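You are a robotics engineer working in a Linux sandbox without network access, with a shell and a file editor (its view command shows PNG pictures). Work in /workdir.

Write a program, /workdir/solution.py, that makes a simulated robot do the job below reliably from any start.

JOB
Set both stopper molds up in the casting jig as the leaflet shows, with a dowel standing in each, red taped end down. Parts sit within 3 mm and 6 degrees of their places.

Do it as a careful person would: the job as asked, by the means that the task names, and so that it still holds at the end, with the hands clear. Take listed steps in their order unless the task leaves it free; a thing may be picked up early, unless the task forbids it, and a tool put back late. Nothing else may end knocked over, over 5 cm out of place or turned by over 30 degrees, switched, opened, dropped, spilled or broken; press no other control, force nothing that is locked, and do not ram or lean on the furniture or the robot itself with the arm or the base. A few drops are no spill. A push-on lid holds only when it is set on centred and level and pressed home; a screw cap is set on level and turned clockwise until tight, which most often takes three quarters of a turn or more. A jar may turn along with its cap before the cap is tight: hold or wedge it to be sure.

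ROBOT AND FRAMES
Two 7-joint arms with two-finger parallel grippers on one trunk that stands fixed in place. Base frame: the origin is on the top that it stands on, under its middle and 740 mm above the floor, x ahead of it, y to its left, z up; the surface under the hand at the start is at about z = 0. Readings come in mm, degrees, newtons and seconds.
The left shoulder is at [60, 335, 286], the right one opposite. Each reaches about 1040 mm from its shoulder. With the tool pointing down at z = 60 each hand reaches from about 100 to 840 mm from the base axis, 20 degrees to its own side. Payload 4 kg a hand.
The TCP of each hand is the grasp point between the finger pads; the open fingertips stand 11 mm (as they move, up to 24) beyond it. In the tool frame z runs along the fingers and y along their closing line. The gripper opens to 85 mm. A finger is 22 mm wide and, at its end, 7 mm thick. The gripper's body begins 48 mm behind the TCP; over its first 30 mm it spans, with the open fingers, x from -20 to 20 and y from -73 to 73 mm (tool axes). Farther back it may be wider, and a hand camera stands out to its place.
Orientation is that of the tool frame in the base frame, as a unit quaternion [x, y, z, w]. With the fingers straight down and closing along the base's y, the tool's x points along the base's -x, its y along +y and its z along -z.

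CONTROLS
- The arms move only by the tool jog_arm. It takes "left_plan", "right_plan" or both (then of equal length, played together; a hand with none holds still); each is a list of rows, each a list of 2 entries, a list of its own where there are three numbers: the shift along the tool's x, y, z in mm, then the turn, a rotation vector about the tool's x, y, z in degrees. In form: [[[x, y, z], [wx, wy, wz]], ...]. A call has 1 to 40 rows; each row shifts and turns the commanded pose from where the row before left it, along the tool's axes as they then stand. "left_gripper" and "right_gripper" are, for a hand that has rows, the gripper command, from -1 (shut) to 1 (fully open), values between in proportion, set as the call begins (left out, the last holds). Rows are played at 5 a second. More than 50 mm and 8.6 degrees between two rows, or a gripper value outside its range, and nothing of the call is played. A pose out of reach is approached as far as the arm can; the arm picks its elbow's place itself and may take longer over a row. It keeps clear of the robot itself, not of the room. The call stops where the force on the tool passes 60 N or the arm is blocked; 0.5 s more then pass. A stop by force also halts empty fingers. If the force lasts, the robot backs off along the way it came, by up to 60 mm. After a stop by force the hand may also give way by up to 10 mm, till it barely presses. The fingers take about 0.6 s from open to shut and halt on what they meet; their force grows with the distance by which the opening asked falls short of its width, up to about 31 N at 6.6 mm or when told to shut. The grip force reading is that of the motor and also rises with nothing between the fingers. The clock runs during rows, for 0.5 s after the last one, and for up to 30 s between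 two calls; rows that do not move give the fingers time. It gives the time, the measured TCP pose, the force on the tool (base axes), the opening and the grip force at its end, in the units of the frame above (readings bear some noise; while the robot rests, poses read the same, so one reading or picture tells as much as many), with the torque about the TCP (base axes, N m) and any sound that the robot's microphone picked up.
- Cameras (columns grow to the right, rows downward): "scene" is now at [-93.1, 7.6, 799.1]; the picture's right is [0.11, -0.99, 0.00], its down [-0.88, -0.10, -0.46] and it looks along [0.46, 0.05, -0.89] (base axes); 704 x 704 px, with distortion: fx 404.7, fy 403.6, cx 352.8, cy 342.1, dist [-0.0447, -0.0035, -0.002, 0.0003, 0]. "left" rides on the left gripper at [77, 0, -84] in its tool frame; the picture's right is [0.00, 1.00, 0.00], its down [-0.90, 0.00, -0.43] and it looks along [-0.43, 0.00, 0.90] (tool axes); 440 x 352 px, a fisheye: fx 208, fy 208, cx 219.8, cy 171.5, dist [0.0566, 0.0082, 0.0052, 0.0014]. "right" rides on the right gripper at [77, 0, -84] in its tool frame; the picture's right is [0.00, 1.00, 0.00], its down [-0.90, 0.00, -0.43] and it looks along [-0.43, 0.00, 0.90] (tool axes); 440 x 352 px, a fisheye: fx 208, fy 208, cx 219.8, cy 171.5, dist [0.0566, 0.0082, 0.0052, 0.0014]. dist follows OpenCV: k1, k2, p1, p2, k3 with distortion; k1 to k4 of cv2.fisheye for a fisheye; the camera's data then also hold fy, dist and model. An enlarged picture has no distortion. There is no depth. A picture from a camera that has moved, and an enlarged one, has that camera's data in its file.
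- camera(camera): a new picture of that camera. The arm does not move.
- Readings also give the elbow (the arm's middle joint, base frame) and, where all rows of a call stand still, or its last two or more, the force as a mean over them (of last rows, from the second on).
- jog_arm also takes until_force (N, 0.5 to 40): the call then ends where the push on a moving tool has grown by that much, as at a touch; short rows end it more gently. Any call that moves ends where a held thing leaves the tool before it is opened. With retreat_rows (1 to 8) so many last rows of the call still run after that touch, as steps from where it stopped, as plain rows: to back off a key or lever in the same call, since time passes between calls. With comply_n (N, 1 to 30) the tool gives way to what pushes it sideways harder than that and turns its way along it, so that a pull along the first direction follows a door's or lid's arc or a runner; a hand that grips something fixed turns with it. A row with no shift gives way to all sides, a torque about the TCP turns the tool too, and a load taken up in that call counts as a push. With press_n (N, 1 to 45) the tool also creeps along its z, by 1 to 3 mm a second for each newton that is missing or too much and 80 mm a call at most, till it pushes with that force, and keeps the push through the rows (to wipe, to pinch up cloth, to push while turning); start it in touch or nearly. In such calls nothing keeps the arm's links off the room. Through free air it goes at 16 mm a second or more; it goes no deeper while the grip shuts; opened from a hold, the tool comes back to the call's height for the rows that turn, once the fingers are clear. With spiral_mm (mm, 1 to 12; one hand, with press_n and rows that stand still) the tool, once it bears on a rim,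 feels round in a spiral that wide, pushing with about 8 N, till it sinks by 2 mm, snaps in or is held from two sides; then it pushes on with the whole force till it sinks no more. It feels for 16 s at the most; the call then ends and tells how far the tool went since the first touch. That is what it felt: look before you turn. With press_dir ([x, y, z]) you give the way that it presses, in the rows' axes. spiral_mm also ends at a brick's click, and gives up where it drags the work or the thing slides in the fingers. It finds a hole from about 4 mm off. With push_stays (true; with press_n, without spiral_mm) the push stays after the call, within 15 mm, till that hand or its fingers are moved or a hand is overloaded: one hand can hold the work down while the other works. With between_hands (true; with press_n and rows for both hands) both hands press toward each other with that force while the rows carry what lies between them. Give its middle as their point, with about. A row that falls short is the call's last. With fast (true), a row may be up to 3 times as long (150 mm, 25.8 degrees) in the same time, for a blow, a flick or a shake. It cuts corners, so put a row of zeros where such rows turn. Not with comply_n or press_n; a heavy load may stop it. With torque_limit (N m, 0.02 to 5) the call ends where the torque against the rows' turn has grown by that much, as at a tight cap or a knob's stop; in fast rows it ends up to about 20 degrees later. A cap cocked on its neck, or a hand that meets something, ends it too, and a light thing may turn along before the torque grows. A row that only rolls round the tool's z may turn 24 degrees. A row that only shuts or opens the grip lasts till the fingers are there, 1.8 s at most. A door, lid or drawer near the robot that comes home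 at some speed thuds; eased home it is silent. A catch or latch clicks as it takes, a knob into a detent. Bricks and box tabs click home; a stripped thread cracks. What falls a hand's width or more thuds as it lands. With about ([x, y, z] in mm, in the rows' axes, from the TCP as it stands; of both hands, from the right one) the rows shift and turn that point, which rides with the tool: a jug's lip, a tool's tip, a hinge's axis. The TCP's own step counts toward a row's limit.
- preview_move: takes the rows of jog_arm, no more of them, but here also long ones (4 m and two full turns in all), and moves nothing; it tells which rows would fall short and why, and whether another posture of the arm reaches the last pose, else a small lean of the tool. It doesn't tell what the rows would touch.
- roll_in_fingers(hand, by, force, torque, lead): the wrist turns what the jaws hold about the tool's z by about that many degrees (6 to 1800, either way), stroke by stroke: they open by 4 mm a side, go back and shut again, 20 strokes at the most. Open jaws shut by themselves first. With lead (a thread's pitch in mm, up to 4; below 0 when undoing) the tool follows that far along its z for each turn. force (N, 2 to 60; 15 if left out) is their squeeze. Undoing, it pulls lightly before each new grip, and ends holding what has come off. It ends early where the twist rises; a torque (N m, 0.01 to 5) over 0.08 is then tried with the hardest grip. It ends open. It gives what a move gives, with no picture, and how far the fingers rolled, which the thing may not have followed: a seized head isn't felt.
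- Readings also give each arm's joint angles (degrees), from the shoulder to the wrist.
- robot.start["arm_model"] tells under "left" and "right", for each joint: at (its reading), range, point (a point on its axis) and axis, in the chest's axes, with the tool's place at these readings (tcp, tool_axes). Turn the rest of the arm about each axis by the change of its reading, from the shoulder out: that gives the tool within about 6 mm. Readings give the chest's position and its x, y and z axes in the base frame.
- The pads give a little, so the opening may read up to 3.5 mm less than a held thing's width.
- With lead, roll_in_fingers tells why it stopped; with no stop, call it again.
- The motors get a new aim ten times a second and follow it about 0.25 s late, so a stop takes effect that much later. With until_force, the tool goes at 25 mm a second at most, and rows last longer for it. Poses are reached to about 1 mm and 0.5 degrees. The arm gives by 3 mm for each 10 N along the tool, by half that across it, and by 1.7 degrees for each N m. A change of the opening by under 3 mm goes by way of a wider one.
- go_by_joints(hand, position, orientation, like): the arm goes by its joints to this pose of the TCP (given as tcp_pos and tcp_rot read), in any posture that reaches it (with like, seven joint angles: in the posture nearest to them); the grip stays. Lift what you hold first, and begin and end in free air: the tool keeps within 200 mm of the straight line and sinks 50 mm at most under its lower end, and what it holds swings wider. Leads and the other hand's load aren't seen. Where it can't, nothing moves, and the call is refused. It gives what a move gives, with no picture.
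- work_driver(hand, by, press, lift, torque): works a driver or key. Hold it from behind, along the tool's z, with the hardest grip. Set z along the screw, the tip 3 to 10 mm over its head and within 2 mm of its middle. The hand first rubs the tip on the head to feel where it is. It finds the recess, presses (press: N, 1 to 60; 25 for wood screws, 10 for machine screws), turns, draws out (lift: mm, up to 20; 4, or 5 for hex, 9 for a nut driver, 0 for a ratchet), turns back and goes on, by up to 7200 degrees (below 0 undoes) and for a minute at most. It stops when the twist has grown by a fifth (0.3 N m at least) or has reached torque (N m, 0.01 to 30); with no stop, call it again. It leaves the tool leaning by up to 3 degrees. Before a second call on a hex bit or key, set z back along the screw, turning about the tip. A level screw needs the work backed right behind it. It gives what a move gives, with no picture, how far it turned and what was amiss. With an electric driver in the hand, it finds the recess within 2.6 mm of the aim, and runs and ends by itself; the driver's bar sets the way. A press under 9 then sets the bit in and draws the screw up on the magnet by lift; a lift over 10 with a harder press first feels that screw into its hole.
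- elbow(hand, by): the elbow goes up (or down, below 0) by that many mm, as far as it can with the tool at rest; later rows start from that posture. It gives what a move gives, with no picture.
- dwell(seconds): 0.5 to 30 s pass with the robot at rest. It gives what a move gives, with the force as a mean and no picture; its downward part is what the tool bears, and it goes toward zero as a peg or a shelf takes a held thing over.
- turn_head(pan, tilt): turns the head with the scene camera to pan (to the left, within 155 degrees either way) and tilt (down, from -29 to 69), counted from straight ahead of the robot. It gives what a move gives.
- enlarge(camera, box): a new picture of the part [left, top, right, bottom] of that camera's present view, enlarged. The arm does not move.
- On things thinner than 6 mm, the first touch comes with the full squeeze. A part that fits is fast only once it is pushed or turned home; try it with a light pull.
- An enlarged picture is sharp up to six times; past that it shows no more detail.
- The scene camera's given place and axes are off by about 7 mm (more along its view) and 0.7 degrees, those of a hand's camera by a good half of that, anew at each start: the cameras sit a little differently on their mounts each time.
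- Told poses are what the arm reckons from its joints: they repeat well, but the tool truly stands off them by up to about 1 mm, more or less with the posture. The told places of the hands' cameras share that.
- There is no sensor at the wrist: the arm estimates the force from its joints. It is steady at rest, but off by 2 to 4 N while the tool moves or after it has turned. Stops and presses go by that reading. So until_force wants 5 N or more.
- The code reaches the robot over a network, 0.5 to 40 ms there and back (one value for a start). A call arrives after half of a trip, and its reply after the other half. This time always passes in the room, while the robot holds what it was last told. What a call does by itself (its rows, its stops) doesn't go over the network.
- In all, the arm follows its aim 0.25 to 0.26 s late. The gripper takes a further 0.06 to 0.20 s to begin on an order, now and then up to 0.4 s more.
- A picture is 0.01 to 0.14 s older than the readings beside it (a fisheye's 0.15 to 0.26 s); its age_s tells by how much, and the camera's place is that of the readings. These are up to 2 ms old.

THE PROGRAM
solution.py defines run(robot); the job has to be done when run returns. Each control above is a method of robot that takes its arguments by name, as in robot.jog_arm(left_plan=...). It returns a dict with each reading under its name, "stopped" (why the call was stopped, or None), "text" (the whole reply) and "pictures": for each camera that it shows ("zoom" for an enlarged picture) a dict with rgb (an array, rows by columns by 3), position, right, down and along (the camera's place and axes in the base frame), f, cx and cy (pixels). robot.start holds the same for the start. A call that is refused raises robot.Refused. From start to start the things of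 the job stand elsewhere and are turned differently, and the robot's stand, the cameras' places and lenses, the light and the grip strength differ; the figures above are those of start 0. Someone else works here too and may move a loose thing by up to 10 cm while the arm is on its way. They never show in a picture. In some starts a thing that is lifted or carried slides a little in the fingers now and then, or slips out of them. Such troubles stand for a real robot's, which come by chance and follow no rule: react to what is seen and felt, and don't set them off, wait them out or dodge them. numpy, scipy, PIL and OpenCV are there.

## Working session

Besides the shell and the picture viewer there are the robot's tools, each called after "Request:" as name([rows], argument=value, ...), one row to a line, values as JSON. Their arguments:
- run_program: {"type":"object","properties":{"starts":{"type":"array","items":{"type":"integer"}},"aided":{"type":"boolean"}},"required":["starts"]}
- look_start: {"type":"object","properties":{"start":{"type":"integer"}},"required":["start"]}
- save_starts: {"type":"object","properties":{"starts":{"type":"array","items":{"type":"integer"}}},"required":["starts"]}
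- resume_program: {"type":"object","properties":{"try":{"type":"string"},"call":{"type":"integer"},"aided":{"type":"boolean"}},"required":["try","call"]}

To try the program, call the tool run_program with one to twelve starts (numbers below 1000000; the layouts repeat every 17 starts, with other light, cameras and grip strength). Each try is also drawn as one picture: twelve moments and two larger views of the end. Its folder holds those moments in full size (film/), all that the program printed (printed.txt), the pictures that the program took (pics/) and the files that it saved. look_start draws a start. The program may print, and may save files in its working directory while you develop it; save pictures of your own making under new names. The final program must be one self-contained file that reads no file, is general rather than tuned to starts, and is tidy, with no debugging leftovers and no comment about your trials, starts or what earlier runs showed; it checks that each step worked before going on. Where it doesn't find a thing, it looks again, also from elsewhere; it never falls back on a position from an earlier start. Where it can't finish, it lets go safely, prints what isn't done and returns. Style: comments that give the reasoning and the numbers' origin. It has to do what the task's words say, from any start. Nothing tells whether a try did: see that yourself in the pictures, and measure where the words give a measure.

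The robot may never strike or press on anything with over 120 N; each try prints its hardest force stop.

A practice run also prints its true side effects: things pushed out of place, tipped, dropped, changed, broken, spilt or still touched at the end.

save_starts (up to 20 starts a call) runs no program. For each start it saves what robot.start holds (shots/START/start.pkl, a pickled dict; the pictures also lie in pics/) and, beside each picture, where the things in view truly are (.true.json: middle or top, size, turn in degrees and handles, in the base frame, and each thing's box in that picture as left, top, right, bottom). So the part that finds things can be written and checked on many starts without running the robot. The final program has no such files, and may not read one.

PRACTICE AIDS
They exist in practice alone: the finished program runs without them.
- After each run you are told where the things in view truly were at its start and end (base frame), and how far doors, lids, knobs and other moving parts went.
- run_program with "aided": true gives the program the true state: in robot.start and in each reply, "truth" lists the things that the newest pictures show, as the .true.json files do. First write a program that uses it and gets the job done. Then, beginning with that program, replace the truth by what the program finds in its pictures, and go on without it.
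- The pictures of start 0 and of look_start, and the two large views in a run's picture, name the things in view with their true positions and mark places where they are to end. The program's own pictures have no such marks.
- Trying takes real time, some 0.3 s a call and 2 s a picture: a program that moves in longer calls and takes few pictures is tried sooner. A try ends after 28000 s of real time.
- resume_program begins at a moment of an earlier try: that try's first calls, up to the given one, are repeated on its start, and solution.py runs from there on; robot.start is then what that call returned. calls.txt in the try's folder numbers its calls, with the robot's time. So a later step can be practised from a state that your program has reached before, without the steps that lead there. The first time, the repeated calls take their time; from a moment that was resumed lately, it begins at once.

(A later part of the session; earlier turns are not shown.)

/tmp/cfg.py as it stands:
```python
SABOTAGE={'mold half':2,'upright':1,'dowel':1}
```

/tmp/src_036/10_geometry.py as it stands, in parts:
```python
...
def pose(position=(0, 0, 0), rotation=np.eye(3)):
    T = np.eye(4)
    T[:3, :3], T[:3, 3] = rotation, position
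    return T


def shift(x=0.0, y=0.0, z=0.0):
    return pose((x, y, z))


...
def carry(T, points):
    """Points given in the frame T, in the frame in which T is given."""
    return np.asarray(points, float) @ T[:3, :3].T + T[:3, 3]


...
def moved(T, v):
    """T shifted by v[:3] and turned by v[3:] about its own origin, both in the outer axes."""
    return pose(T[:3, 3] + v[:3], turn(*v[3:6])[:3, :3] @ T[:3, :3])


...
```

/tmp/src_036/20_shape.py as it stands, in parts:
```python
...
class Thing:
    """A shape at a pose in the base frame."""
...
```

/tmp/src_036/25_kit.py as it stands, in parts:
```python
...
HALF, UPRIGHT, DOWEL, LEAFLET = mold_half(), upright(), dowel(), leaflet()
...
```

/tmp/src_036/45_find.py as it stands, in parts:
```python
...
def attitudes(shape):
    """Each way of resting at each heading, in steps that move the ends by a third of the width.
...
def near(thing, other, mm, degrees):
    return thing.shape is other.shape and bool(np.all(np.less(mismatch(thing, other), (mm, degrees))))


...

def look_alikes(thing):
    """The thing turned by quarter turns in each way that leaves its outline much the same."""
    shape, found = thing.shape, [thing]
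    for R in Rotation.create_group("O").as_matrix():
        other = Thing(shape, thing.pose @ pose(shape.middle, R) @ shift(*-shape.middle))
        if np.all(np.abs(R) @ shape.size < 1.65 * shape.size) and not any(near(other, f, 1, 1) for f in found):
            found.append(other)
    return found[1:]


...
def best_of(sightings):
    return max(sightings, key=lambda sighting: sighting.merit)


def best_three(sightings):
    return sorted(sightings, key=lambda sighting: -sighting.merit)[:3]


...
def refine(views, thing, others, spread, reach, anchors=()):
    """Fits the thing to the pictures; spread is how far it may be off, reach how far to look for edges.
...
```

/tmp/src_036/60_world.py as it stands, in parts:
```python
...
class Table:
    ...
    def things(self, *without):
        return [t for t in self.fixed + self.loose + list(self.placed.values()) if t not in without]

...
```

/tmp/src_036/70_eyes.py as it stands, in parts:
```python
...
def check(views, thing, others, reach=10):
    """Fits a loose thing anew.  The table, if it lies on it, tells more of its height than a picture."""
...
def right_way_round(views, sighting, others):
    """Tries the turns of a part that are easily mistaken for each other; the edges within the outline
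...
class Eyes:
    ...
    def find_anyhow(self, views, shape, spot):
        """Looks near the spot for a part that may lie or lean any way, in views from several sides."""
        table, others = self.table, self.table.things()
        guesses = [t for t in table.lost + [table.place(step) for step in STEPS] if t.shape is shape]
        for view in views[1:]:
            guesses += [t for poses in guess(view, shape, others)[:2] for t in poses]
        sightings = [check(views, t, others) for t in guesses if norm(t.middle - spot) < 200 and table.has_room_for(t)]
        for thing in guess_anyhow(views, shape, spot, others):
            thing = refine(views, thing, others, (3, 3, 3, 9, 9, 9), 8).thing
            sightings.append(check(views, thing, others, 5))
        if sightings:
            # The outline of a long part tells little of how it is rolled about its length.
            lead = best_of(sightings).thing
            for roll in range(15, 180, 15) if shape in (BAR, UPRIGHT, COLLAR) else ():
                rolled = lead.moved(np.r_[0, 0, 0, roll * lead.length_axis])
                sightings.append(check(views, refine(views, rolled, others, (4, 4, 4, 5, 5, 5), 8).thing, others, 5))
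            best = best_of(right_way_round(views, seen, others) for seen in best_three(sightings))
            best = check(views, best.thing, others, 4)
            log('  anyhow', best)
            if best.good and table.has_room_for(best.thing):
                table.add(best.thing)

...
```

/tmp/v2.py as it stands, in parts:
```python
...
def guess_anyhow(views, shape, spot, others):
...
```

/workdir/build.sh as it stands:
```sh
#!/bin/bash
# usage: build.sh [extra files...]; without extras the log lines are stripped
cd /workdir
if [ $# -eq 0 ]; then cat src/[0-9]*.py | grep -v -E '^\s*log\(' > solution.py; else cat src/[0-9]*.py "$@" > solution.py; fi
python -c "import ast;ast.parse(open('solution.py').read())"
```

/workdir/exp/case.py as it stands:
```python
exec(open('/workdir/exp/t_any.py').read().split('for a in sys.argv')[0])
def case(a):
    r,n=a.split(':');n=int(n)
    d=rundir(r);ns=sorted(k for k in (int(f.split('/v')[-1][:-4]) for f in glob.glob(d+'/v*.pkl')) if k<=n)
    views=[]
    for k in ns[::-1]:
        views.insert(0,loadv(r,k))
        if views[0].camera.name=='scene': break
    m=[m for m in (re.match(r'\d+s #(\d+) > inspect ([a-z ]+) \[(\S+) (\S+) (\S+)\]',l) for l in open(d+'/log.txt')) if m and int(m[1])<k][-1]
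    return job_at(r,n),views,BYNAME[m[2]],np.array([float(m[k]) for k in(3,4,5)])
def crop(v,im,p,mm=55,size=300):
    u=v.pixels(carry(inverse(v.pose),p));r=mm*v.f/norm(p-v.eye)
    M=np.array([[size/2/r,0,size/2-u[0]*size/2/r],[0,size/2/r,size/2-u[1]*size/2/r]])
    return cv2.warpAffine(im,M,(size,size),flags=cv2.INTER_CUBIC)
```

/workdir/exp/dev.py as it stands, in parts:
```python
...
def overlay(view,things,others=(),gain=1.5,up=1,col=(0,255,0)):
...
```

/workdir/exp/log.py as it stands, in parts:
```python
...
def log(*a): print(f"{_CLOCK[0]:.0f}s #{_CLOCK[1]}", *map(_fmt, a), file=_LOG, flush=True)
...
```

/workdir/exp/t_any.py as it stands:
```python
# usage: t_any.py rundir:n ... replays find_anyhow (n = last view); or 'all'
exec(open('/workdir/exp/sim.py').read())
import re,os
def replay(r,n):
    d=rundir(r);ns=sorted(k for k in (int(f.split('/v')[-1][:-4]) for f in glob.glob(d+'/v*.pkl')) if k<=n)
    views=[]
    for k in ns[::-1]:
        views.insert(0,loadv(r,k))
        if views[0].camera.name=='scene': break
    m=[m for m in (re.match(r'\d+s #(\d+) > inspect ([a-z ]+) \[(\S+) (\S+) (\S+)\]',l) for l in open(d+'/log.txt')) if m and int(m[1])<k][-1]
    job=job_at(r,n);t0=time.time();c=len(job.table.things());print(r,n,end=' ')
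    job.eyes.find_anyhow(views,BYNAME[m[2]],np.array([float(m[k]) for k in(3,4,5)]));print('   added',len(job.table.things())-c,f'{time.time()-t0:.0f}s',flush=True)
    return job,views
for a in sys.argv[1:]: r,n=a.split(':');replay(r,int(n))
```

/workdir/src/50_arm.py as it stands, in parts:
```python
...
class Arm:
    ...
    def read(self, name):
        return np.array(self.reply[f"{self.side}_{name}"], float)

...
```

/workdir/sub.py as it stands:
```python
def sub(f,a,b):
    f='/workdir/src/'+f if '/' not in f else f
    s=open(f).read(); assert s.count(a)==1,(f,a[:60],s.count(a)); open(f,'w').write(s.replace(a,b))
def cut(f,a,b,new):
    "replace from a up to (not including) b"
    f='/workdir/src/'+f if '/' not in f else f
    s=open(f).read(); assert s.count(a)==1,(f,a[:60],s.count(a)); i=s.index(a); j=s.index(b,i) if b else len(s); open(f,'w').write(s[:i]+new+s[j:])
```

View /tmp/a.png

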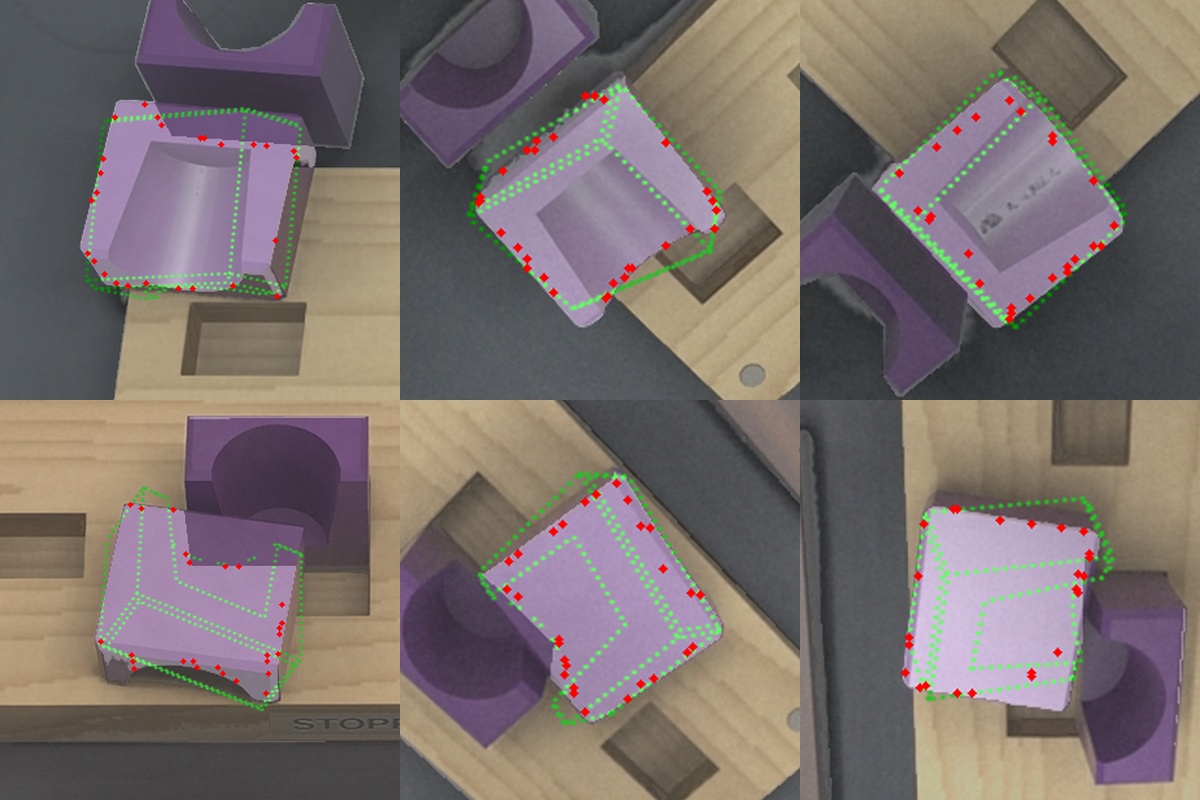

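```bash
cd /workdir && cat > /tmp/t3.py <<'EOF'
exec(open('/workdir/exp/case.py').read())
C='040_start56:89 040_start56:100 040_start61:126 040_start61:352 028_start6:126 028_start7:92 040_start112:127 026_start2:482'.split()
for a in C[int(sys.argv[1])::2]:
    job,views,sh,spot=case(a);others=job.table.things()
    g=guess_anyhow(views,sh,spot,others)
    lead=best_of(refine(views,t,others,(3,3,3,9,9,9),8) for t in g).thing
    R={}
    rnd=[lead.moved(np.r_[0,0,0,v]) for v in Rotation.random(300,0).as_rotvec(degrees=True)]
    flat=[Thing(sh,shift(*(lead.middle-carry(T,sh.middle)))@T) for T in attitudes(sh)[::3]]
    for name,c,sp,re_ in (('flat',flat,(3,3,3,9,9,9),8),('r9',rnd,(3,3,3,9,9,9),8),('r14',rnd,(4,4,4,14,14,14),10)):
        t0=time.time();R[name]=([refine(views,t,others,sp,re_) for t in c],time.time()-t0)
    b=best_of(sum((r[0] for r in R.values()),[]));b=right_way_round(views,check(views,b.thing,others,5),others);log(a,b,lead.middle)
    la=look_alikes(b.thing)
    for name,(S,dt) in R.items():
        S=sorted(S,key=lambda s:-s.merit)
        print('  ',name,len(S),f'{dt:.0f}s','true',[k for k,s in enumerate(S) if near(s.thing,b.thing,4,7)],'alike',[k for k,s in enumerate(S) if any(near(s.thing,l,5,8) for l in la)],[round(s.merit) for s in S[:6]],flush=True)
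EOF
OMP_NUM_THREADS=1 python /tmp/t3.py 0 > /tmp/o1.txt 2>&1 & OMP_NUM_THREADS=1 python /tmp/t3.py 1 > /tmp/o2.txt 2>&1; wait; cat /tmp/o1.txt /tmp/o2.txt
```

```text
040_start56:89 <mold half [269.7 210.8 35.5] yaw -95.5 up [-0 1 -0]> q0.86 f0.94 e302 [270.9 215.9 30.5]
   flat 80 7s true [0, 1] alike [2, 4, 5, 15] [232, 202, 94, 45, 42, 31]
   r9 300 28s true [0, 1] alike [3, 5] [210, 207, 60, 49, 43, 40]
   r14 300 28s true [0, 1, 2] alike [21] [245, 221, 210, 49, 47, 46]
040_start61:126 <mold half [321.3 32.2 35.6] yaw 103.9 up [-0 -1 -0]> q0.81 f0.92 e221 [320.0 34.0 35.0]
   flat 80 7s true [0, 1] alike [2, 3, 4, 5, 6, 7, 8, 9, 10, 12, 15, 42] [133, 132, 67, 55, 38, 37]
   r9 300 26s true [1, 4] alike [0, 2, 3, 5, 10, 13, 33] [84, 73, 67, 64, 48, 47]
   r14 300 28s true [0, 1] alike [2, 3, 4, 5, 8, 10, 11, 18, 38, 45] [140, 122, 97, 88, 67, 63]
028_start6:126 <mold half [314.3 36.2 49.3] yaw -178.5 up [-1 0.03 0.07]> q0.86 f0.94 e223 [316.9 37.1 47.4]
   flat 80 8s true [0] alike [1, 3, 4, 5, 6, 7, 8, 9, 10, 11, 12, 13, 14, 15] [98, 85, 69, 63, 57, 56]
   r9 300 29s true [0, 1] alike [4, 5, 7, 8, 10, 13, 14] [158, 102, 93, 66, 60, 58]
   r14 300 28s true [0, 1, 4] alike [3, 6, 7, 8, 9, 11, 14, 19, 20, 22, 30] [98, 96, 82, 81, 66, 63]
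040_start112:127 <mold half [337.4 -192.3 36.6] yaw -12.6 up [0.02 1 0.05]> q0.88 f0.98 e292 [338.1 -192.0 39.7]
   flat 80 7s true [0] alike [1, 2, 3, 4, 5, 6] [220, 122, 99, 96, 89, 87]
   r9 300 24s true [0, 1, 2, 3, 5] alike [4, 7, 8, 10, 11] [235, 233, 225, 224, 118, 117]
   r14 300 31s true [0, 1, 2, 3, 4] alike [5, 7, 8, 9, 11] [238, 228, 228, 226, 222, 119]
040_start56:100 <mold half [270.1 210.9 35.2] yaw -95.4 up [-0 1 -0]> q0.87 f0.92 e208 [269.1 204.8 29.3]
   flat 80 7s true [0] alike [1, 3, 20] [153, 26, 18, 11, 10, 10]
   r9 300 28s true [] alike [58] [39, 27, 25, 22, 21, 21]
   r14 300 28s true [0] alike [] [154, 30, 26, 25, 23, 22]
040_start61:352 <mold half [310.3 48.8 35.7] yaw 81.0 up [0 -1 0.01]> q0.75 f0.91 e216 [311.8 52.5 30.2]
   flat 80 7s true [0, 1] alike [2, 3, 5] [127, 68, 65, 60, 55, 46]
   r9 300 28s true [0, 2] alike [13] [115, 108, 75, 74, 40, 35]
   r14 300 29s true [0, 1] alike [3, 4, 5, 6, 10, 14, 39] [114, 110, 110, 58, 50, 41]
028_start7:92 <mold half [405.6 82.4 23.1] yaw 87.0 up [-0 0.76 -0.65]> q0.90 f0.99 e281 [405.7 82.5 22.8]
   flat 80 7s true [] alike [] [15, 10, 9, 9, 8, 7]
   r9 300 26s true [0, 1, 6] alike [2, 3, 4, 5, 9, 16] [219, 218, 121, 100, 62, 49]
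   r14 300 24s true [0, 1, 2, 5] alike [3, 4, 6, 7, 8, 9, 11, 14, 15] [248, 220, 218, 121, 98, 88]
026_start2:482 <mold half [330.1 16.19 35.3] yaw 1.1 up [-0.13 0.13 0.98]> q0.49 f0.81 e22 [338.6 16.39 39.6]
   flat 80 7s true [] alike [] [3, 3, 2, 2, 1, 1]
   r9 300 24s true [] alike [] [7, 5, 2, 2, 1, 1]
   r14 300 28s true [] alike [0, 148] [10, 9, 8, 7, 6, 4]
```

```bash
cd /workdir && python - <<'EOF'
from sub import *
sub('src/45_find.py','''def look_alikes(thing):''','''def other_turns(thing):
    """Turns that a patch of colour does not tell apart, and how many degrees lie between them.

    A long part may be rolled about its length.  A mold half is so squat that it may lie or lean any way.
    """
    shape = thing.shape
    if shape is HALF:
        turns = [T[:3, :3] for T in attitudes(shape)[::3]] + list(Rotation.random(300, 0).as_matrix())
        return [Thing(shape, pose(thing.middle, R) @ shift(*-shape.middle)) for R in turns], 42
    rolls = () if shape is DOWEL else range(15, 180, 15)
    return [thing.moved(np.r_[0, 0, 0, roll * thing.length_axis]) for roll in rolls], 15


def look_alikes(thing):''')
sub('src/45_find.py','''def best_three(sightings):
    return sorted(sightings, key=lambda sighting: -sighting.merit)[:3]''','''def best_few(sightings, count=3):
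    return sorted(sightings, key=lambda sighting: -sighting.merit)[:count]''')
s=open('src/70_eyes.py').read().replace('best_three','best_few');open('src/70_eyes.py','w').write(s)
cut('src/70_eyes.py','''        if sightings:
            # The outline of a long''','''            best = best_of(right_way_round(views, seen''','''        if sightings and best_of(sightings).filled > 0.5:
            turned, step = other_turns(best_of(sightings).thing)
            rough = [refine(views, t, others, (4, 4, 4) + (step / 3,) * 3, 9) for t in turned]
            sightings += [check(views, seen.thing, others, 5) for seen in best_few(rough, 10)]
''')
EOF
grep -n best_three src/* exp/log.py exp/sab.py exp/stage.py; sed -n '/def find_anyhow/,/Parts at the jig/p' src/70_eyes.py
A="040_start56:89 040_start56:100 040_start56:138 040_start56:425 029_start63:161 040_start61:126 040_start61:352 040_start61:495 040_start61:91 040_start112:67 026_start14:297"
B="040_start61:652 040_start61:783 026_start2:536 026_start3:195 028_start6:126 028_start7:92 040_start112:127 040_start66:90 022_start8:98 023_start12:245 026_start16:329"
OMP_NUM_THREADS=1 python exp/t_any.py $A > /tmp/o1.txt 2>&1 & OMP_NUM_THREADS=1 python exp/t_any.py $B > /tmp/o2.txt 2>&1; wait; cat /tmp/o1.txt /tmp/o2.txt | paste - - | cut -c1-170
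```

```text
    def find_anyhow(self, views, shape, spot):
        """Looks near the spot for a part that may lie or lean any way, in views from several sides."""
        table, others = self.table, self.table.things()
        guesses = [t for t in table.lost + [table.place(step) for step in STEPS] if t.shape is shape]
        for view in views[1:]:
            guesses += [t for poses in guess(view, shape, others)[:2] for t in poses]
        sightings = [check(views, t, others) for t in guesses if norm(t.middle - spot) < 200 and table.has_room_for(t)]
        for thing in guess_anyhow(views, shape, spot, others):
            thing = refine(views, thing, others, (3, 3, 3, 9, 9, 9), 8).thing
            sightings.append(check(views, thing, others, 5))
        if sightings and best_of(sightings).filled > 0.5:
            turned, step = other_turns(best_of(sightings).thing)
            rough = [refine(views, t, others, (4, 4, 4) + (step / 3,) * 3, 9) for t in turned]
            sightings += [check(views, seen.thing, others, 5) for seen in best_few(rough, 10)]
            best = best_of(right_way_round(views, seen, others) for seen in best_few(sightings))
            best = check(views, best.thing, others, 4)
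            log('  anyhow', best)
            if best.good and table.has_room_for(best.thing):
                table.add(best.thing)

    # ----- Parts at the jig -----
040_start56 89   anyhow <mold half [269.7 210.8 35.4] yaw -95.5 up [-0 1 -0]> q0.85 f0.94 e298	   added 1 57s
040_start56 100   anyhow <mold half [270.1 210.9 35.2] yaw -95.4 up [-0 1 -0]> q0.82 f0.92 e203	   added 1 48s
040_start56 138   anyhow <mold half [269.8 210.9 35.2] yaw -95.5 up [-0 1 -0]> q0.89 f0.92 e293	   added 1 44s
040_start56 425   anyhow <mold half [269.6 210.8 36.0] yaw -95.4 up [0 1 -0]> q0.89 f0.96 e316	   added 1 44s
029_start63 161   anyhow <mold half [431.2 30.9 19.74] yaw -177.6 up [0.08 0.94 -0.33]> q0.96 f0.99 e280	   added 1 49s
040_start61 126   anyhow <mold half [321.3 32.2 35.6] yaw 103.9 up [-0 -1 -0]> q0.81 f0.92 e220	   added 1 54s
040_start61 352   anyhow <mold half [310.3 48.8 35.3] yaw 81.0 up [0.01 -1 0.01]> q0.76 f0.91 e213	   added 1 53s
040_start61 495   anyhow <mold half [307.2 62.8 36.3] yaw 79.4 up [0 -1 0]> q0.82 f0.92 e233	   added 1 52s
040_start61 91   anyhow <mold half [364.6 53.6 47.9] yaw 88.6 up [-0 0 1]> q0.80 f0.85 e269	   added 1 51s
040_start112 67   anyhow <mold half [75.1 82.4 23.6] yaw 2.6 up [-0 -0 1]> q0.83 f0.99 e263	   added 1 42s
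026_start14 297   anyhow <mold half [273.6 128.1 33.8] yaw -90.0 up [0 -0.02 1]> q0.79 f0.85 e157	   added 1 49s
040_start61 652   anyhow <mold half [309.9 79.6 34.9] yaw 81.2 up [0.01 -1 -0.01]> q0.85 f0.91 e224	   added 1 61s
040_start61 783   anyhow <mold half [307.8 82.2 35.9] yaw 82.2 up [0 -1 -0]> q0.85 f0.92 e240	   added 1 55s
026_start2 536   anyhow <mold half [335.2 29.6 40.3] yaw 90.2 up [0 -1 0.08]> q0.94 f1.00 e231	   added 1 46s
026_start3 195   anyhow <mold half [306.8 85.6 48.9] yaw -166.4 up [1 0.01 -0]> q0.86 f0.93 e171	   added 1 48s
028_start6 126   anyhow <mold half [314.3 36.2 49.4] yaw -178.5 up [-1 0.03 0.07]> q0.87 f0.94 e222	   added 1 55s
028_start7 92   anyhow <mold half [405.6 82.4 23.1] yaw 87.0 up [-0 0.76 -0.65]> q0.90 f0.99 e280	   added 1 49s
040_start112 127   anyhow <mold half [337.4 -192.3 36.6] yaw -12.6 up [0.02 1 0.05]> q0.89 f0.98 e293	   added 1 53s
040_start66 90   anyhow <mold half [265.6 -92.9 24.6] yaw 84.3 up [0 -0.73 -0.69]> q0.91 f0.99 e259	   added 1 49s
022_start8 98   anyhow <mold half [292.4 -63.8 41.7] yaw -102.8 up [-0.94 -0 -0.34]> q0.93 f0.98 e275	   added 1 53s
023_start12 245   anyhow <mold half [273.1 78.3 33.9] yaw -89.2 up [-0 -0.02 1]> q0.90 f0.88 e181	   added 1 47s
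026_start16 329   anyhow <mold half [324.4 -67.6 33.3] yaw -90.2 up [0.01 -0.01 1]> q0.86 f0.86 e175	   added 1 46s
```

```bash
cd /workdir && A="026_start2:493 028_start14:246 028_start2:501 028_start3:329 028_start6:295 028_start6:368 028_start7:528 028_start7:641 029_start52:331 029_start52:457 029_start55:253 029_start55:293 029_start55:434"
B="029_start56:271 029_start56:307 029_start61:441 029_start61:638 029_start63:394 029_start63:703 025_start1:395 025_start1:961 022_start8:380 030_start8:1509 034_start8:15 028_start6:580 040_start112:772"
OMP_NUM_THREADS=1 python exp/t_any.py $A > /tmp/o1.txt 2>&1 & OMP_NUM_THREADS=1 python exp/t_any.py $B > /tmp/o2.txt 2>&1; wait; cat /tmp/o1.txt /tmp/o2.txt | paste - - | cut -c1-170
```

```text
026_start2 493   anyhow <bridge bar [290.0 -9.52 54.9] yaw -129.4 up [-0.29 -0.32 -0.9]> q0.96 f1.00 e535	   added 1 17s
028_start14 246   anyhow <collar [353.6 110.1 23.0] yaw 90.1 up [0 -0.56 -0.83]> q0.97 f1.00 e678	   added 1 14s
028_start2 501   anyhow <bridge bar [334.6 -15.87 65.8] yaw -115.3 up [-0 0 1]> q0.94 f1.00 e515	   added 1 19s
028_start3 329   anyhow <bridge bar [226.2 -0.7 37.8] yaw 169.1 up [-0.2 0.06 -0.98]> q0.95 f1.00 e495	   added 1 17s
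028_start6 295   anyhow <collar [423.1 149.1 20.8] yaw -4.1 up [0 -0.48 0.88]> q0.98 f1.00 e680	   added 1 13s
028_start6 368   anyhow <upright [416.6 -113.6 25.9] yaw 106.4 up [0.08 -0.97 0.25]> q0.95 f1.00 e322	   added 1 15s
028_start7 528   anyhow <bridge bar [264.6 -76.4 50.4] yaw -157.1 up [-0.28 -0.1 -0.95]> q0.98 f1.00 e539	   added 1 20s
028_start7 641   anyhow <dowel [360.8 -347.5 31.7] yaw 88.1 up [1 -0 0.02]> q0.89 f0.99 e222	   added 1 56s
029_start52 331   anyhow <upright [224.9 -23.0 50.8] yaw -177.7 up [0.96 -0.06 0.25]> q0.95 f1.00 e351	   added 1 16s
029_start52 457   anyhow <bridge bar [279.2 -0.58 71.5] yaw 65.5 up [0 -1 0]> q0.96 f1.00 e462	   added 1 18s
029_start55 253   anyhow <collar [394.2 81.6 31.6] yaw -7.9 up [-0.27 0.03 -0.96]> q0.99 f0.95 e717	   added 1 15s
029_start55 293   anyhow <collar [347.8 -20.2 49.0] yaw -89.6 up [-0 -0.66 0.75]> q0.99 f1.00 e600	   added 1 13s
029_start55 434   anyhow <upright [349.6 -95.4 72.0] yaw 90.0 up [-0.81 -0 0.59]> q0.96 f1.00 e378	   added 1 14s
029_start56 271   anyhow <collar [361.5 233.3 19.82] yaw -132.2 up [-0 0.4 0.92]> q1.00 f1.00 e772	   added 1 12s
029_start56 307   anyhow <collar [333.3 183.9 31.9] yaw 2.8 up [-0.04 0 1]> q0.93 f0.98 e681	   added 1 16s
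029_start61 441   anyhow <upright [198.2 63.9 23.5] yaw -66.8 up [0.1 0.96 -0.26]> q0.96 f1.00 e325	   added 1 12s
029_start61 638   anyhow <dowel [349.9 -271.0 98.8] yaw 90.1 up [0.44 0 0.9]> q0.98 f0.99 e189	   added 1 45s
029_start63 394   anyhow <collar [368.1 59.5 25.3] yaw -130.8 up [0.15 -0.17 0.97]> q0.95 f1.00 e658	   added 1 15s
029_start63 703   anyhow <dowel [227.8 -269.7 15.85] yaw -142.7 up [0.99 0 -0.17]> q0.99 f0.99 e232	   added 1 35s
025_start1 395   anyhow <dowel [303.6 -403.8 33.0] yaw 97.4 up [1 0 0.03]> q0.91 f0.99 e216	   added 1 54s
025_start1 961   anyhow <dowel [269.2 -366.1 20.8] yaw 107.4 up [0.98 -0 0.21]> q0.93 f0.99 e223	   added 1 47s
022_start8 380   anyhow <upright [343.7 -279.9 26.8] yaw -0.6 up [0.57 -0.82 -0.06]> q0.62 f0.99 e92	   added 0 12s
030_start8 1509   anyhow <upright [355.0 -278.7 22.7] yaw -0.3 up [-0.66 -0.76 -0]> q0.72 f0.99 e125	   added 0 12s
034_start8 15   anyhow <upright [520.0 81.9 13.78] yaw 71.5 up [-0.09 1 0.03]> q0.94 f1.00 e240	   added 1 12s
028_start6 580   anyhow <dowel [214.8 -311.7 3.94] yaw -49.9 up [1 0 0]> q0.89 f0.99 e183	   added 1 11s
040_start112 772   anyhow <dowel [470.0 29.8 3.94] yaw -107.3 up [1 0 0]> q0.80 f0.98 e139	   added 1 10s
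```

```bash
cd /workdir && cat > /tmp/t1.py <<'EOF'
exec(open('/workdir/exp/case.py').read())
rows=[]
for a,p in (('022_start8:380',(345,-275,26)),('030_start8:1509',(355,-280,22)),('026_start2:482',(335,25,35))):
    job,views,sh,spot=case(a)
    rows.append(np.hstack([crop(v,overlay(v,[],gain=1.2),np.array(p,float),mm=110) for v in views]+[np.zeros((300,300,3),np.uint8)]*(3-len(views))))
cv2.imwrite('/tmp/a.png',np.vstack(rows))
EOF
python /tmp/t1.py
```

```text
(no output)
```

View /tmp/a.png

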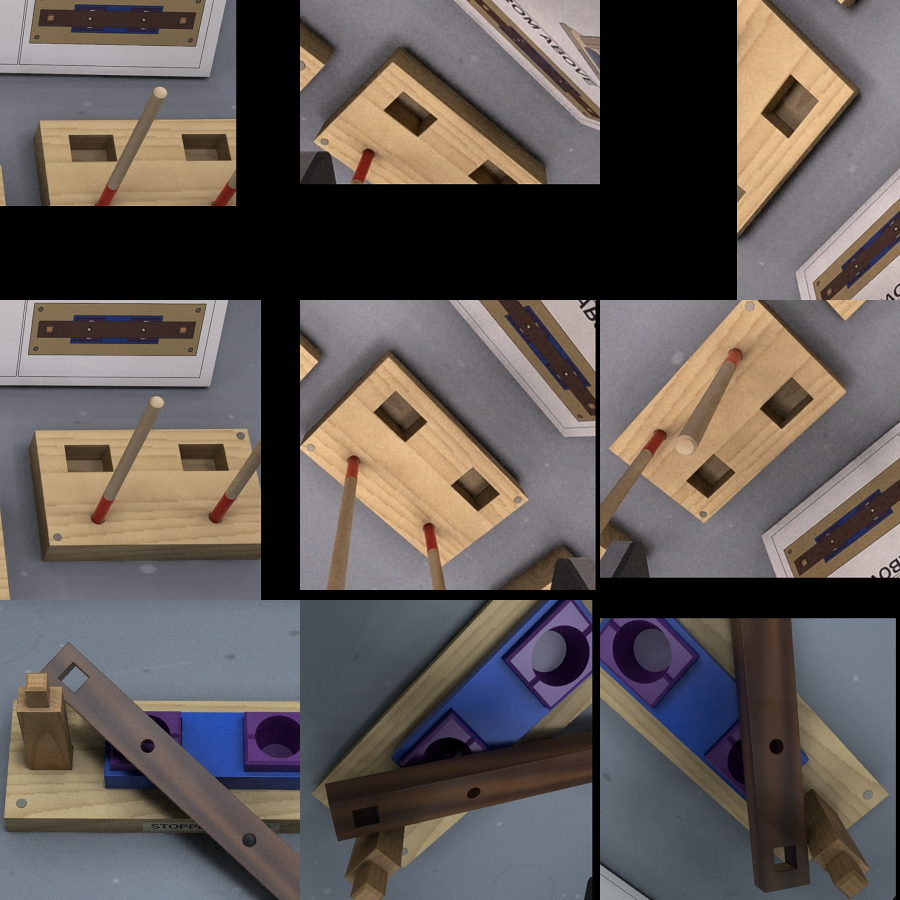

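```bash
cd /workdir && cat exp/sab.py; echo "SABOTAGE={'mold half':3}" > /tmp/cfg.py; ./build.sh exp/log.py exp/sab.py /tmp/cfg.py
```

```text
# ---- development only: lets parts fall on purpose, to practise the recovery ----
_jog = Arm.jog; _SAB = {}
def _jog2(self, poses, speed=240.0, **options):
    job = _JOB[0]
    if 'rng' not in _SAB: _SAB['rng'] = np.random.default_rng(int(abs(self.robot.start['pictures']['scene']['f']) * 1000)); _SAB['left'] = dict(SABOTAGE)
    rng = _SAB['rng']
    if job.load and job.arm is self and not options:
        if _SAB.get('load') is not job.load:
            _SAB['load'] = job.load; name = job.load.shape.name; _SAB['at'] = None
            if rng.random() < _SAB['left'].get(name, 0): _SAB['at'] = 1
            _SAB['left'][name] = _SAB['left'].get(name, 0) - (1 if _SAB['at'] is not None else 0)
        if _SAB['at'] is not None:
            _SAB['at'] -= 1
            if _SAB['at'] < 0:
                _SAB['at'] = None
                way = between([self.aim] + poses, 8, 4); k = int(rng.integers(len(way) // 2 if len(way) < 8 else 1, len(way)))
                _jog(self, way[:k], speed); self.opening = job.width + 14
                d = unit(np.r_[rng.normal(size=2), 0])
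                _jog(self, [shift(*d * 8) @ self.aim], 240); _jog(self, [shift(z=25) @ self.aim @ shift(z=-35)], 150); self.opening = 0; _jog(self, [self.aim], 100)
                log('SABOTAGE', job.load.shape, self.tcp, self.gap)
                return 'the held thing left the tool'
    return _jog(self, poses, speed, **options)
Arm.jog = _jog2
```

Request:
run_program(starts=[56,61,63,52], aided=true)

```text
start 56: the program ran to its end; ended at 840 s after 582 calls; force stops 0; side effects: none; picture: runs/041_start56/film.png
truly, at the start (base frame, mm): mold half middle [69.0, 185.0, 23.0], turned -75.0 degrees; mold half middle [100.0, 64.0, 23.0], turned 40.0 degrees; mold half middle [315.0, 205.0, 23.0], turned -95.0 degrees; mold half middle [167.0, 314.0, 23.0], turned 127.0 degrees; mold collar middle [443.0, 409.0, 10.0], turned 142.0 degrees; upright middle [410.0, -296.0, 62.0], turned -96.0 degrees; taped dowel middle [250.0, -135.0, 89.0], turned -90.0 degrees; upright middle [447.0, -217.0, 62.0], turned 112.0 degrees; taped dowel middle [250.0, -215.0, 89.0], turned -90.0 degrees; bridge bar middle [370.0, 61.0, 10.0], turned -89.0 degrees; leaflet middle [516.0, 57.0, 133.0], turned -91.0 degrees; brass post middle [292.0, -340.0, 93.0], turned -90.0 degrees
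truly, at the end (base frame, mm): mold half middle [-105.0, 215.0, 11.0], turned 112.0 degrees; mold half middle [246.0, 32.0, 33.0], turned 90.0 degrees; mold half middle [246.0, 128.0, 33.0], turned 90.0 degrees; mold half middle [224.0, 128.0, 33.0], turned -90.0 degrees; mold collar middle [443.0, 409.0, 10.0], turned 142.0 degrees; upright middle [410.0, -296.0, 62.0], turned -96.0 degrees; taped dowel middle [250.0, -135.0, 89.0], turned -90.0 degrees; upright middle [447.0, -217.0, 62.0], turned 112.0 degrees; taped dowel middle [250.0, -215.0, 89.0], turned -90.0 degrees; bridge bar middle [370.0, 61.0, 10.0], turned -89.0 degrees; red scrap tray middle [230.0, 830.0, 13.0], turned -90.0 degrees; walnut base middle [235.0, -660.0, 13.0], turned -90.0 degrees; amber pane middle [370.0, 845.0, 52.0], turned -90.0 degrees; raindrop middle [143.0, -574.0, 18.0], turned -90.0 degrees; amber pane middle [315.0, 1028.0, 56.0], turned 0.0 degrees
left rear mold half: the part left the fingers
left rear mold half: the part left the fingers
left rear mold half: the part left the fingers
left front mold half: the part left the fingers
Stopping: no mold half is to be seen.
Not done: right front mold half, collar, left upright, right upright, bridge bar, left dowel, right dowel.

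start 61: the program ran to its end; ended at 1117 s after 758 calls; force stops 0; side effects: none; picture: runs/041_start61/film.png
truly, at the start (base frame, mm): mold half middle [212.0, 358.0, 23.0], turned 47.0 degrees; mold half middle [251.0, 269.0, 23.0], turned -120.0 degrees; mold half middle [399.0, 117.0, 23.0], turned 85.0 degrees; mold half middle [75.0, 82.0, 23.0], turned 3.0 degrees; mold collar middle [390.0, 267.0, 10.0], turned -178.0 degrees; upright middle [441.0, -64.0, 62.0], turned 159.0 degrees; taped dowel middle [350.0, -235.0, 89.0], turned -90.0 degrees; upright middle [147.0, 4.0, 62.0], turned 70.0 degrees; taped dowel middle [350.0, -315.0, 89.0], turned -90.0 degrees; bridge bar middle [238.0, -50.0, 10.0], turned -91.0 degrees; leaflet middle [608.0, 13.0, 133.0], turned -90.0 degrees; brass post middle [392.0, -440.0, 93.0], turned -90.0 degrees
truly, at the end (base frame, mm): mold half middle [346.0, 28.0, 33.0], turned 90.0 degrees; mold half middle [324.0, 28.0, 33.0], turned -90.0 degrees; mold half middle [324.0, -68.0, 33.0], turned -90.0 degrees; mold half middle [346.0, -68.0, 33.0], turned 90.0 degrees; mold collar middle [335.0, -20.0, 34.0], turned 90.0 degrees; upright middle [335.0, -138.0, 72.0], turned -90.0 degrees; taped dowel middle [335.0, 28.0, 107.0], turned -90.0 degrees; upright middle [335.0, 98.0, 72.0], turned -90.0 degrees; taped dowel middle [334.0, -68.0, 107.0], turned -90.0 degrees; bridge bar middle [335.0, -20.0, 120.0], turned 90.0 degrees; raindrop middle [243.0, -674.0, 18.0], turned -90.0 degrees; walnut base middle [335.0, -760.0, 13.0], turned -90.0 degrees; raindrop middle [243.0, -618.0, 18.0], turned -90.0 degrees; red scrap tray middle [330.0, 730.0, 13.0], turned -90.0 degrees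; amber pane middle [415.0, 928.0, 56.0], turned 0.0 degrees; brass post middle [392.0, -560.0, 93.0], turned -90.0 degrees
left rear mold half: the part left the fingers
left rear mold half: the part left the fingers
left rear mold half: the part left the fingers
right front mold half: the part does not go in
All ten parts are seen at their places.

start 63: the program ran to its end; ended at 925 s after 720 calls; force stops 0; side effects: none; picture: runs/041_start63/film.png
truly, at the start (base frame, mm): mold half middle [180.0, 244.0, 23.0], turned 48.0 degrees; mold half middle [342.0, 250.0, 23.0], turned -100.0 degrees; mold half middle [407.0, 9.0, 23.0], turned -33.0 degrees; mold half middle [399.0, 121.0, 23.0], turned 18.0 degrees; mold collar middle [451.0, 370.0, 10.0], turned 53.0 degrees; upright middle [180.0, -74.0, 62.0], turned 177.0 degrees; taped dowel middle [300.0, -185.0, 89.0], turned -90.0 degrees; upright middle [230.0, -218.0, 62.0], turned -121.0 degrees; taped dowel middle [300.0, -265.0, 89.0], turned -90.0 degrees; bridge bar middle [109.0, -22.0, 10.0], turned -96.0 degrees; leaflet middle [554.0, 30.0, 133.0], turned -90.0 degrees; brass post middle [342.0, -390.0, 93.0], turned -90.0 degrees; long stem middle [342.0, -430.0, 55.0], turned -90.0 degrees; short stem middle [298.0, -410.0, 35.0], turned -90.0 degrees; long stem middle [342.0, -470.0, 55.0], turned -90.0 degrees; short stem middle [298.0, -450.0, 35.0], turned -90.0 degrees
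truly, at the end (base frame, mm): mold half middle [296.0, 78.0, 33.0], turned 90.0 degrees; mold half middle [296.0, -18.0, 33.0], turned 90.0 degrees; mold half middle [274.0, -18.0, 33.0], turned -90.0 degrees; mold half middle [274.0, 78.0, 33.0], turned -90.0 degrees; mold collar middle [284.0, 30.0, 34.0], turned -90.0 degrees; upright middle [285.0, 148.0, 72.0], turned -90.0 degrees; taped dowel middle [285.0, 79.0, 107.0], turned -90.0 degrees; upright middle [285.0, -88.0, 72.0], turned 89.0 degrees; taped dowel middle [284.0, -18.0, 107.0], turned -90.0 degrees; bridge bar middle [285.0, 30.0, 120.0], turned -90.0 degrees; walnut base middle [285.0, -710.0, 13.0], turned -90.0 degrees; red scrap tray middle [280.0, 780.0, 13.0], turned -90.0 degrees; raindrop middle [193.0, -624.0, 18.0], turned -90.0 degrees; amber pane middle [420.0, 795.0, 52.0], turned -90.0 degrees; raindrop middle [193.0, -568.0, 18.0], turned -90.0 degrees; amber pane middle [365.0, 978.0, 56.0], turned 0.0 degrees
left rear mold half: the part left the fingers
left rear mold half: the part left the fingers
left rear mold half: the part left the fingers
left rear mold half: the arm cannot follow its way
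left rear mold half: the arm cannot follow its way
left rear mold half: the arm cannot follow its way
left rear mold half: the arm cannot follow its way
left rear mold half: the arm cannot follow its way
left rear mold half: the arm cannot follow its way
left rear mold half: the arm cannot follow its way
left rear mold half: the arm cannot follow its way
left rear mold half: the arm cannot follow its way
left rear mold half: the arm cannot follow its way
All ten parts are seen at their places.

start 52: the program ran to its end; ended at 1047 s after 704 calls; force stops 0; side effects: none; picture: runs/041_start52/film.png
truly, at the start (base frame, mm): mold half middle [98.0, 52.0, 23.0], turned -43.0 degrees; mold half middle [379.0, 146.0, 23.0], turned 118.0 degrees; mold half middle [270.0, 172.0, 23.0], turned 162.0 degrees; mold half middle [432.0, -63.0, 23.0], turned 59.0 degrees; mold collar middle [443.0, 236.0, 10.0], turned 1.0 degrees; upright middle [118.0, -79.0, 62.0], turned -22.0 degrees; taped dowel middle [300.0, -235.0, 89.0], turned -90.0 degrees; upright middle [382.0, -136.0, 62.0], turned 148.0 degrees; taped dowel middle [300.0, -315.0, 89.0], turned -90.0 degrees; bridge bar middle [172.0, 21.0, 10.0], turned -92.0 degrees; leaflet middle [567.0, -64.0, 133.0], turned -90.0 degrees; brass post middle [342.0, -440.0, 93.0], turned -90.0 degrees; long stem middle [342.0, -480.0, 55.0], turned -90.0 degrees; short stem middle [298.0, -460.0, 35.0], turned -90.0 degrees
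truly, at the end (base frame, mm): mold half middle [296.0, 28.0, 33.0], turned 90.0 degrees; mold half middle [296.0, -68.0, 33.0], turned 90.0 degrees; mold half middle [274.0, 28.0, 33.0], turned -90.0 degrees; mold half middle [274.0, -68.0, 33.0], turned -90.0 degrees; mold collar middle [285.0, -19.0, 34.0], turned -90.0 degrees; upright middle [285.0, 98.0, 72.0], turned 90.0 degrees; taped dowel middle [285.0, 28.0, 107.0], turned -90.0 degrees; upright middle [285.0, -138.0, 72.0], turned -90.0 degrees; taped dowel middle [285.0, -68.0, 107.0], turned -90.0 degrees; bridge bar middle [284.0, -20.0, 120.0], turned 90.0 degrees; raindrop middle [193.0, -674.0, 18.0], turned -90.0 degrees; walnut base middle [285.0, -760.0, 13.0], turned -90.0 degrees; red scrap tray middle [280.0, 730.0, 13.0], turned -90.0 degrees; raindrop middle [193.0, -618.0, 18.0], turned -90.0 degrees; brass post middle [342.0, -560.0, 93.0], turned -90.0 degrees; amber pane middle [420.0, 745.0, 52.0], turned -90.0 degrees
left rear mold half: the part left the fingers
left rear mold half: the part left the fingers
left rear mold half: the part is not where the hand expected it
left rear mold half: the part is not where the hand expected it
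left rear mold half: the part left the fingers
All ten parts are seen at their places.
```

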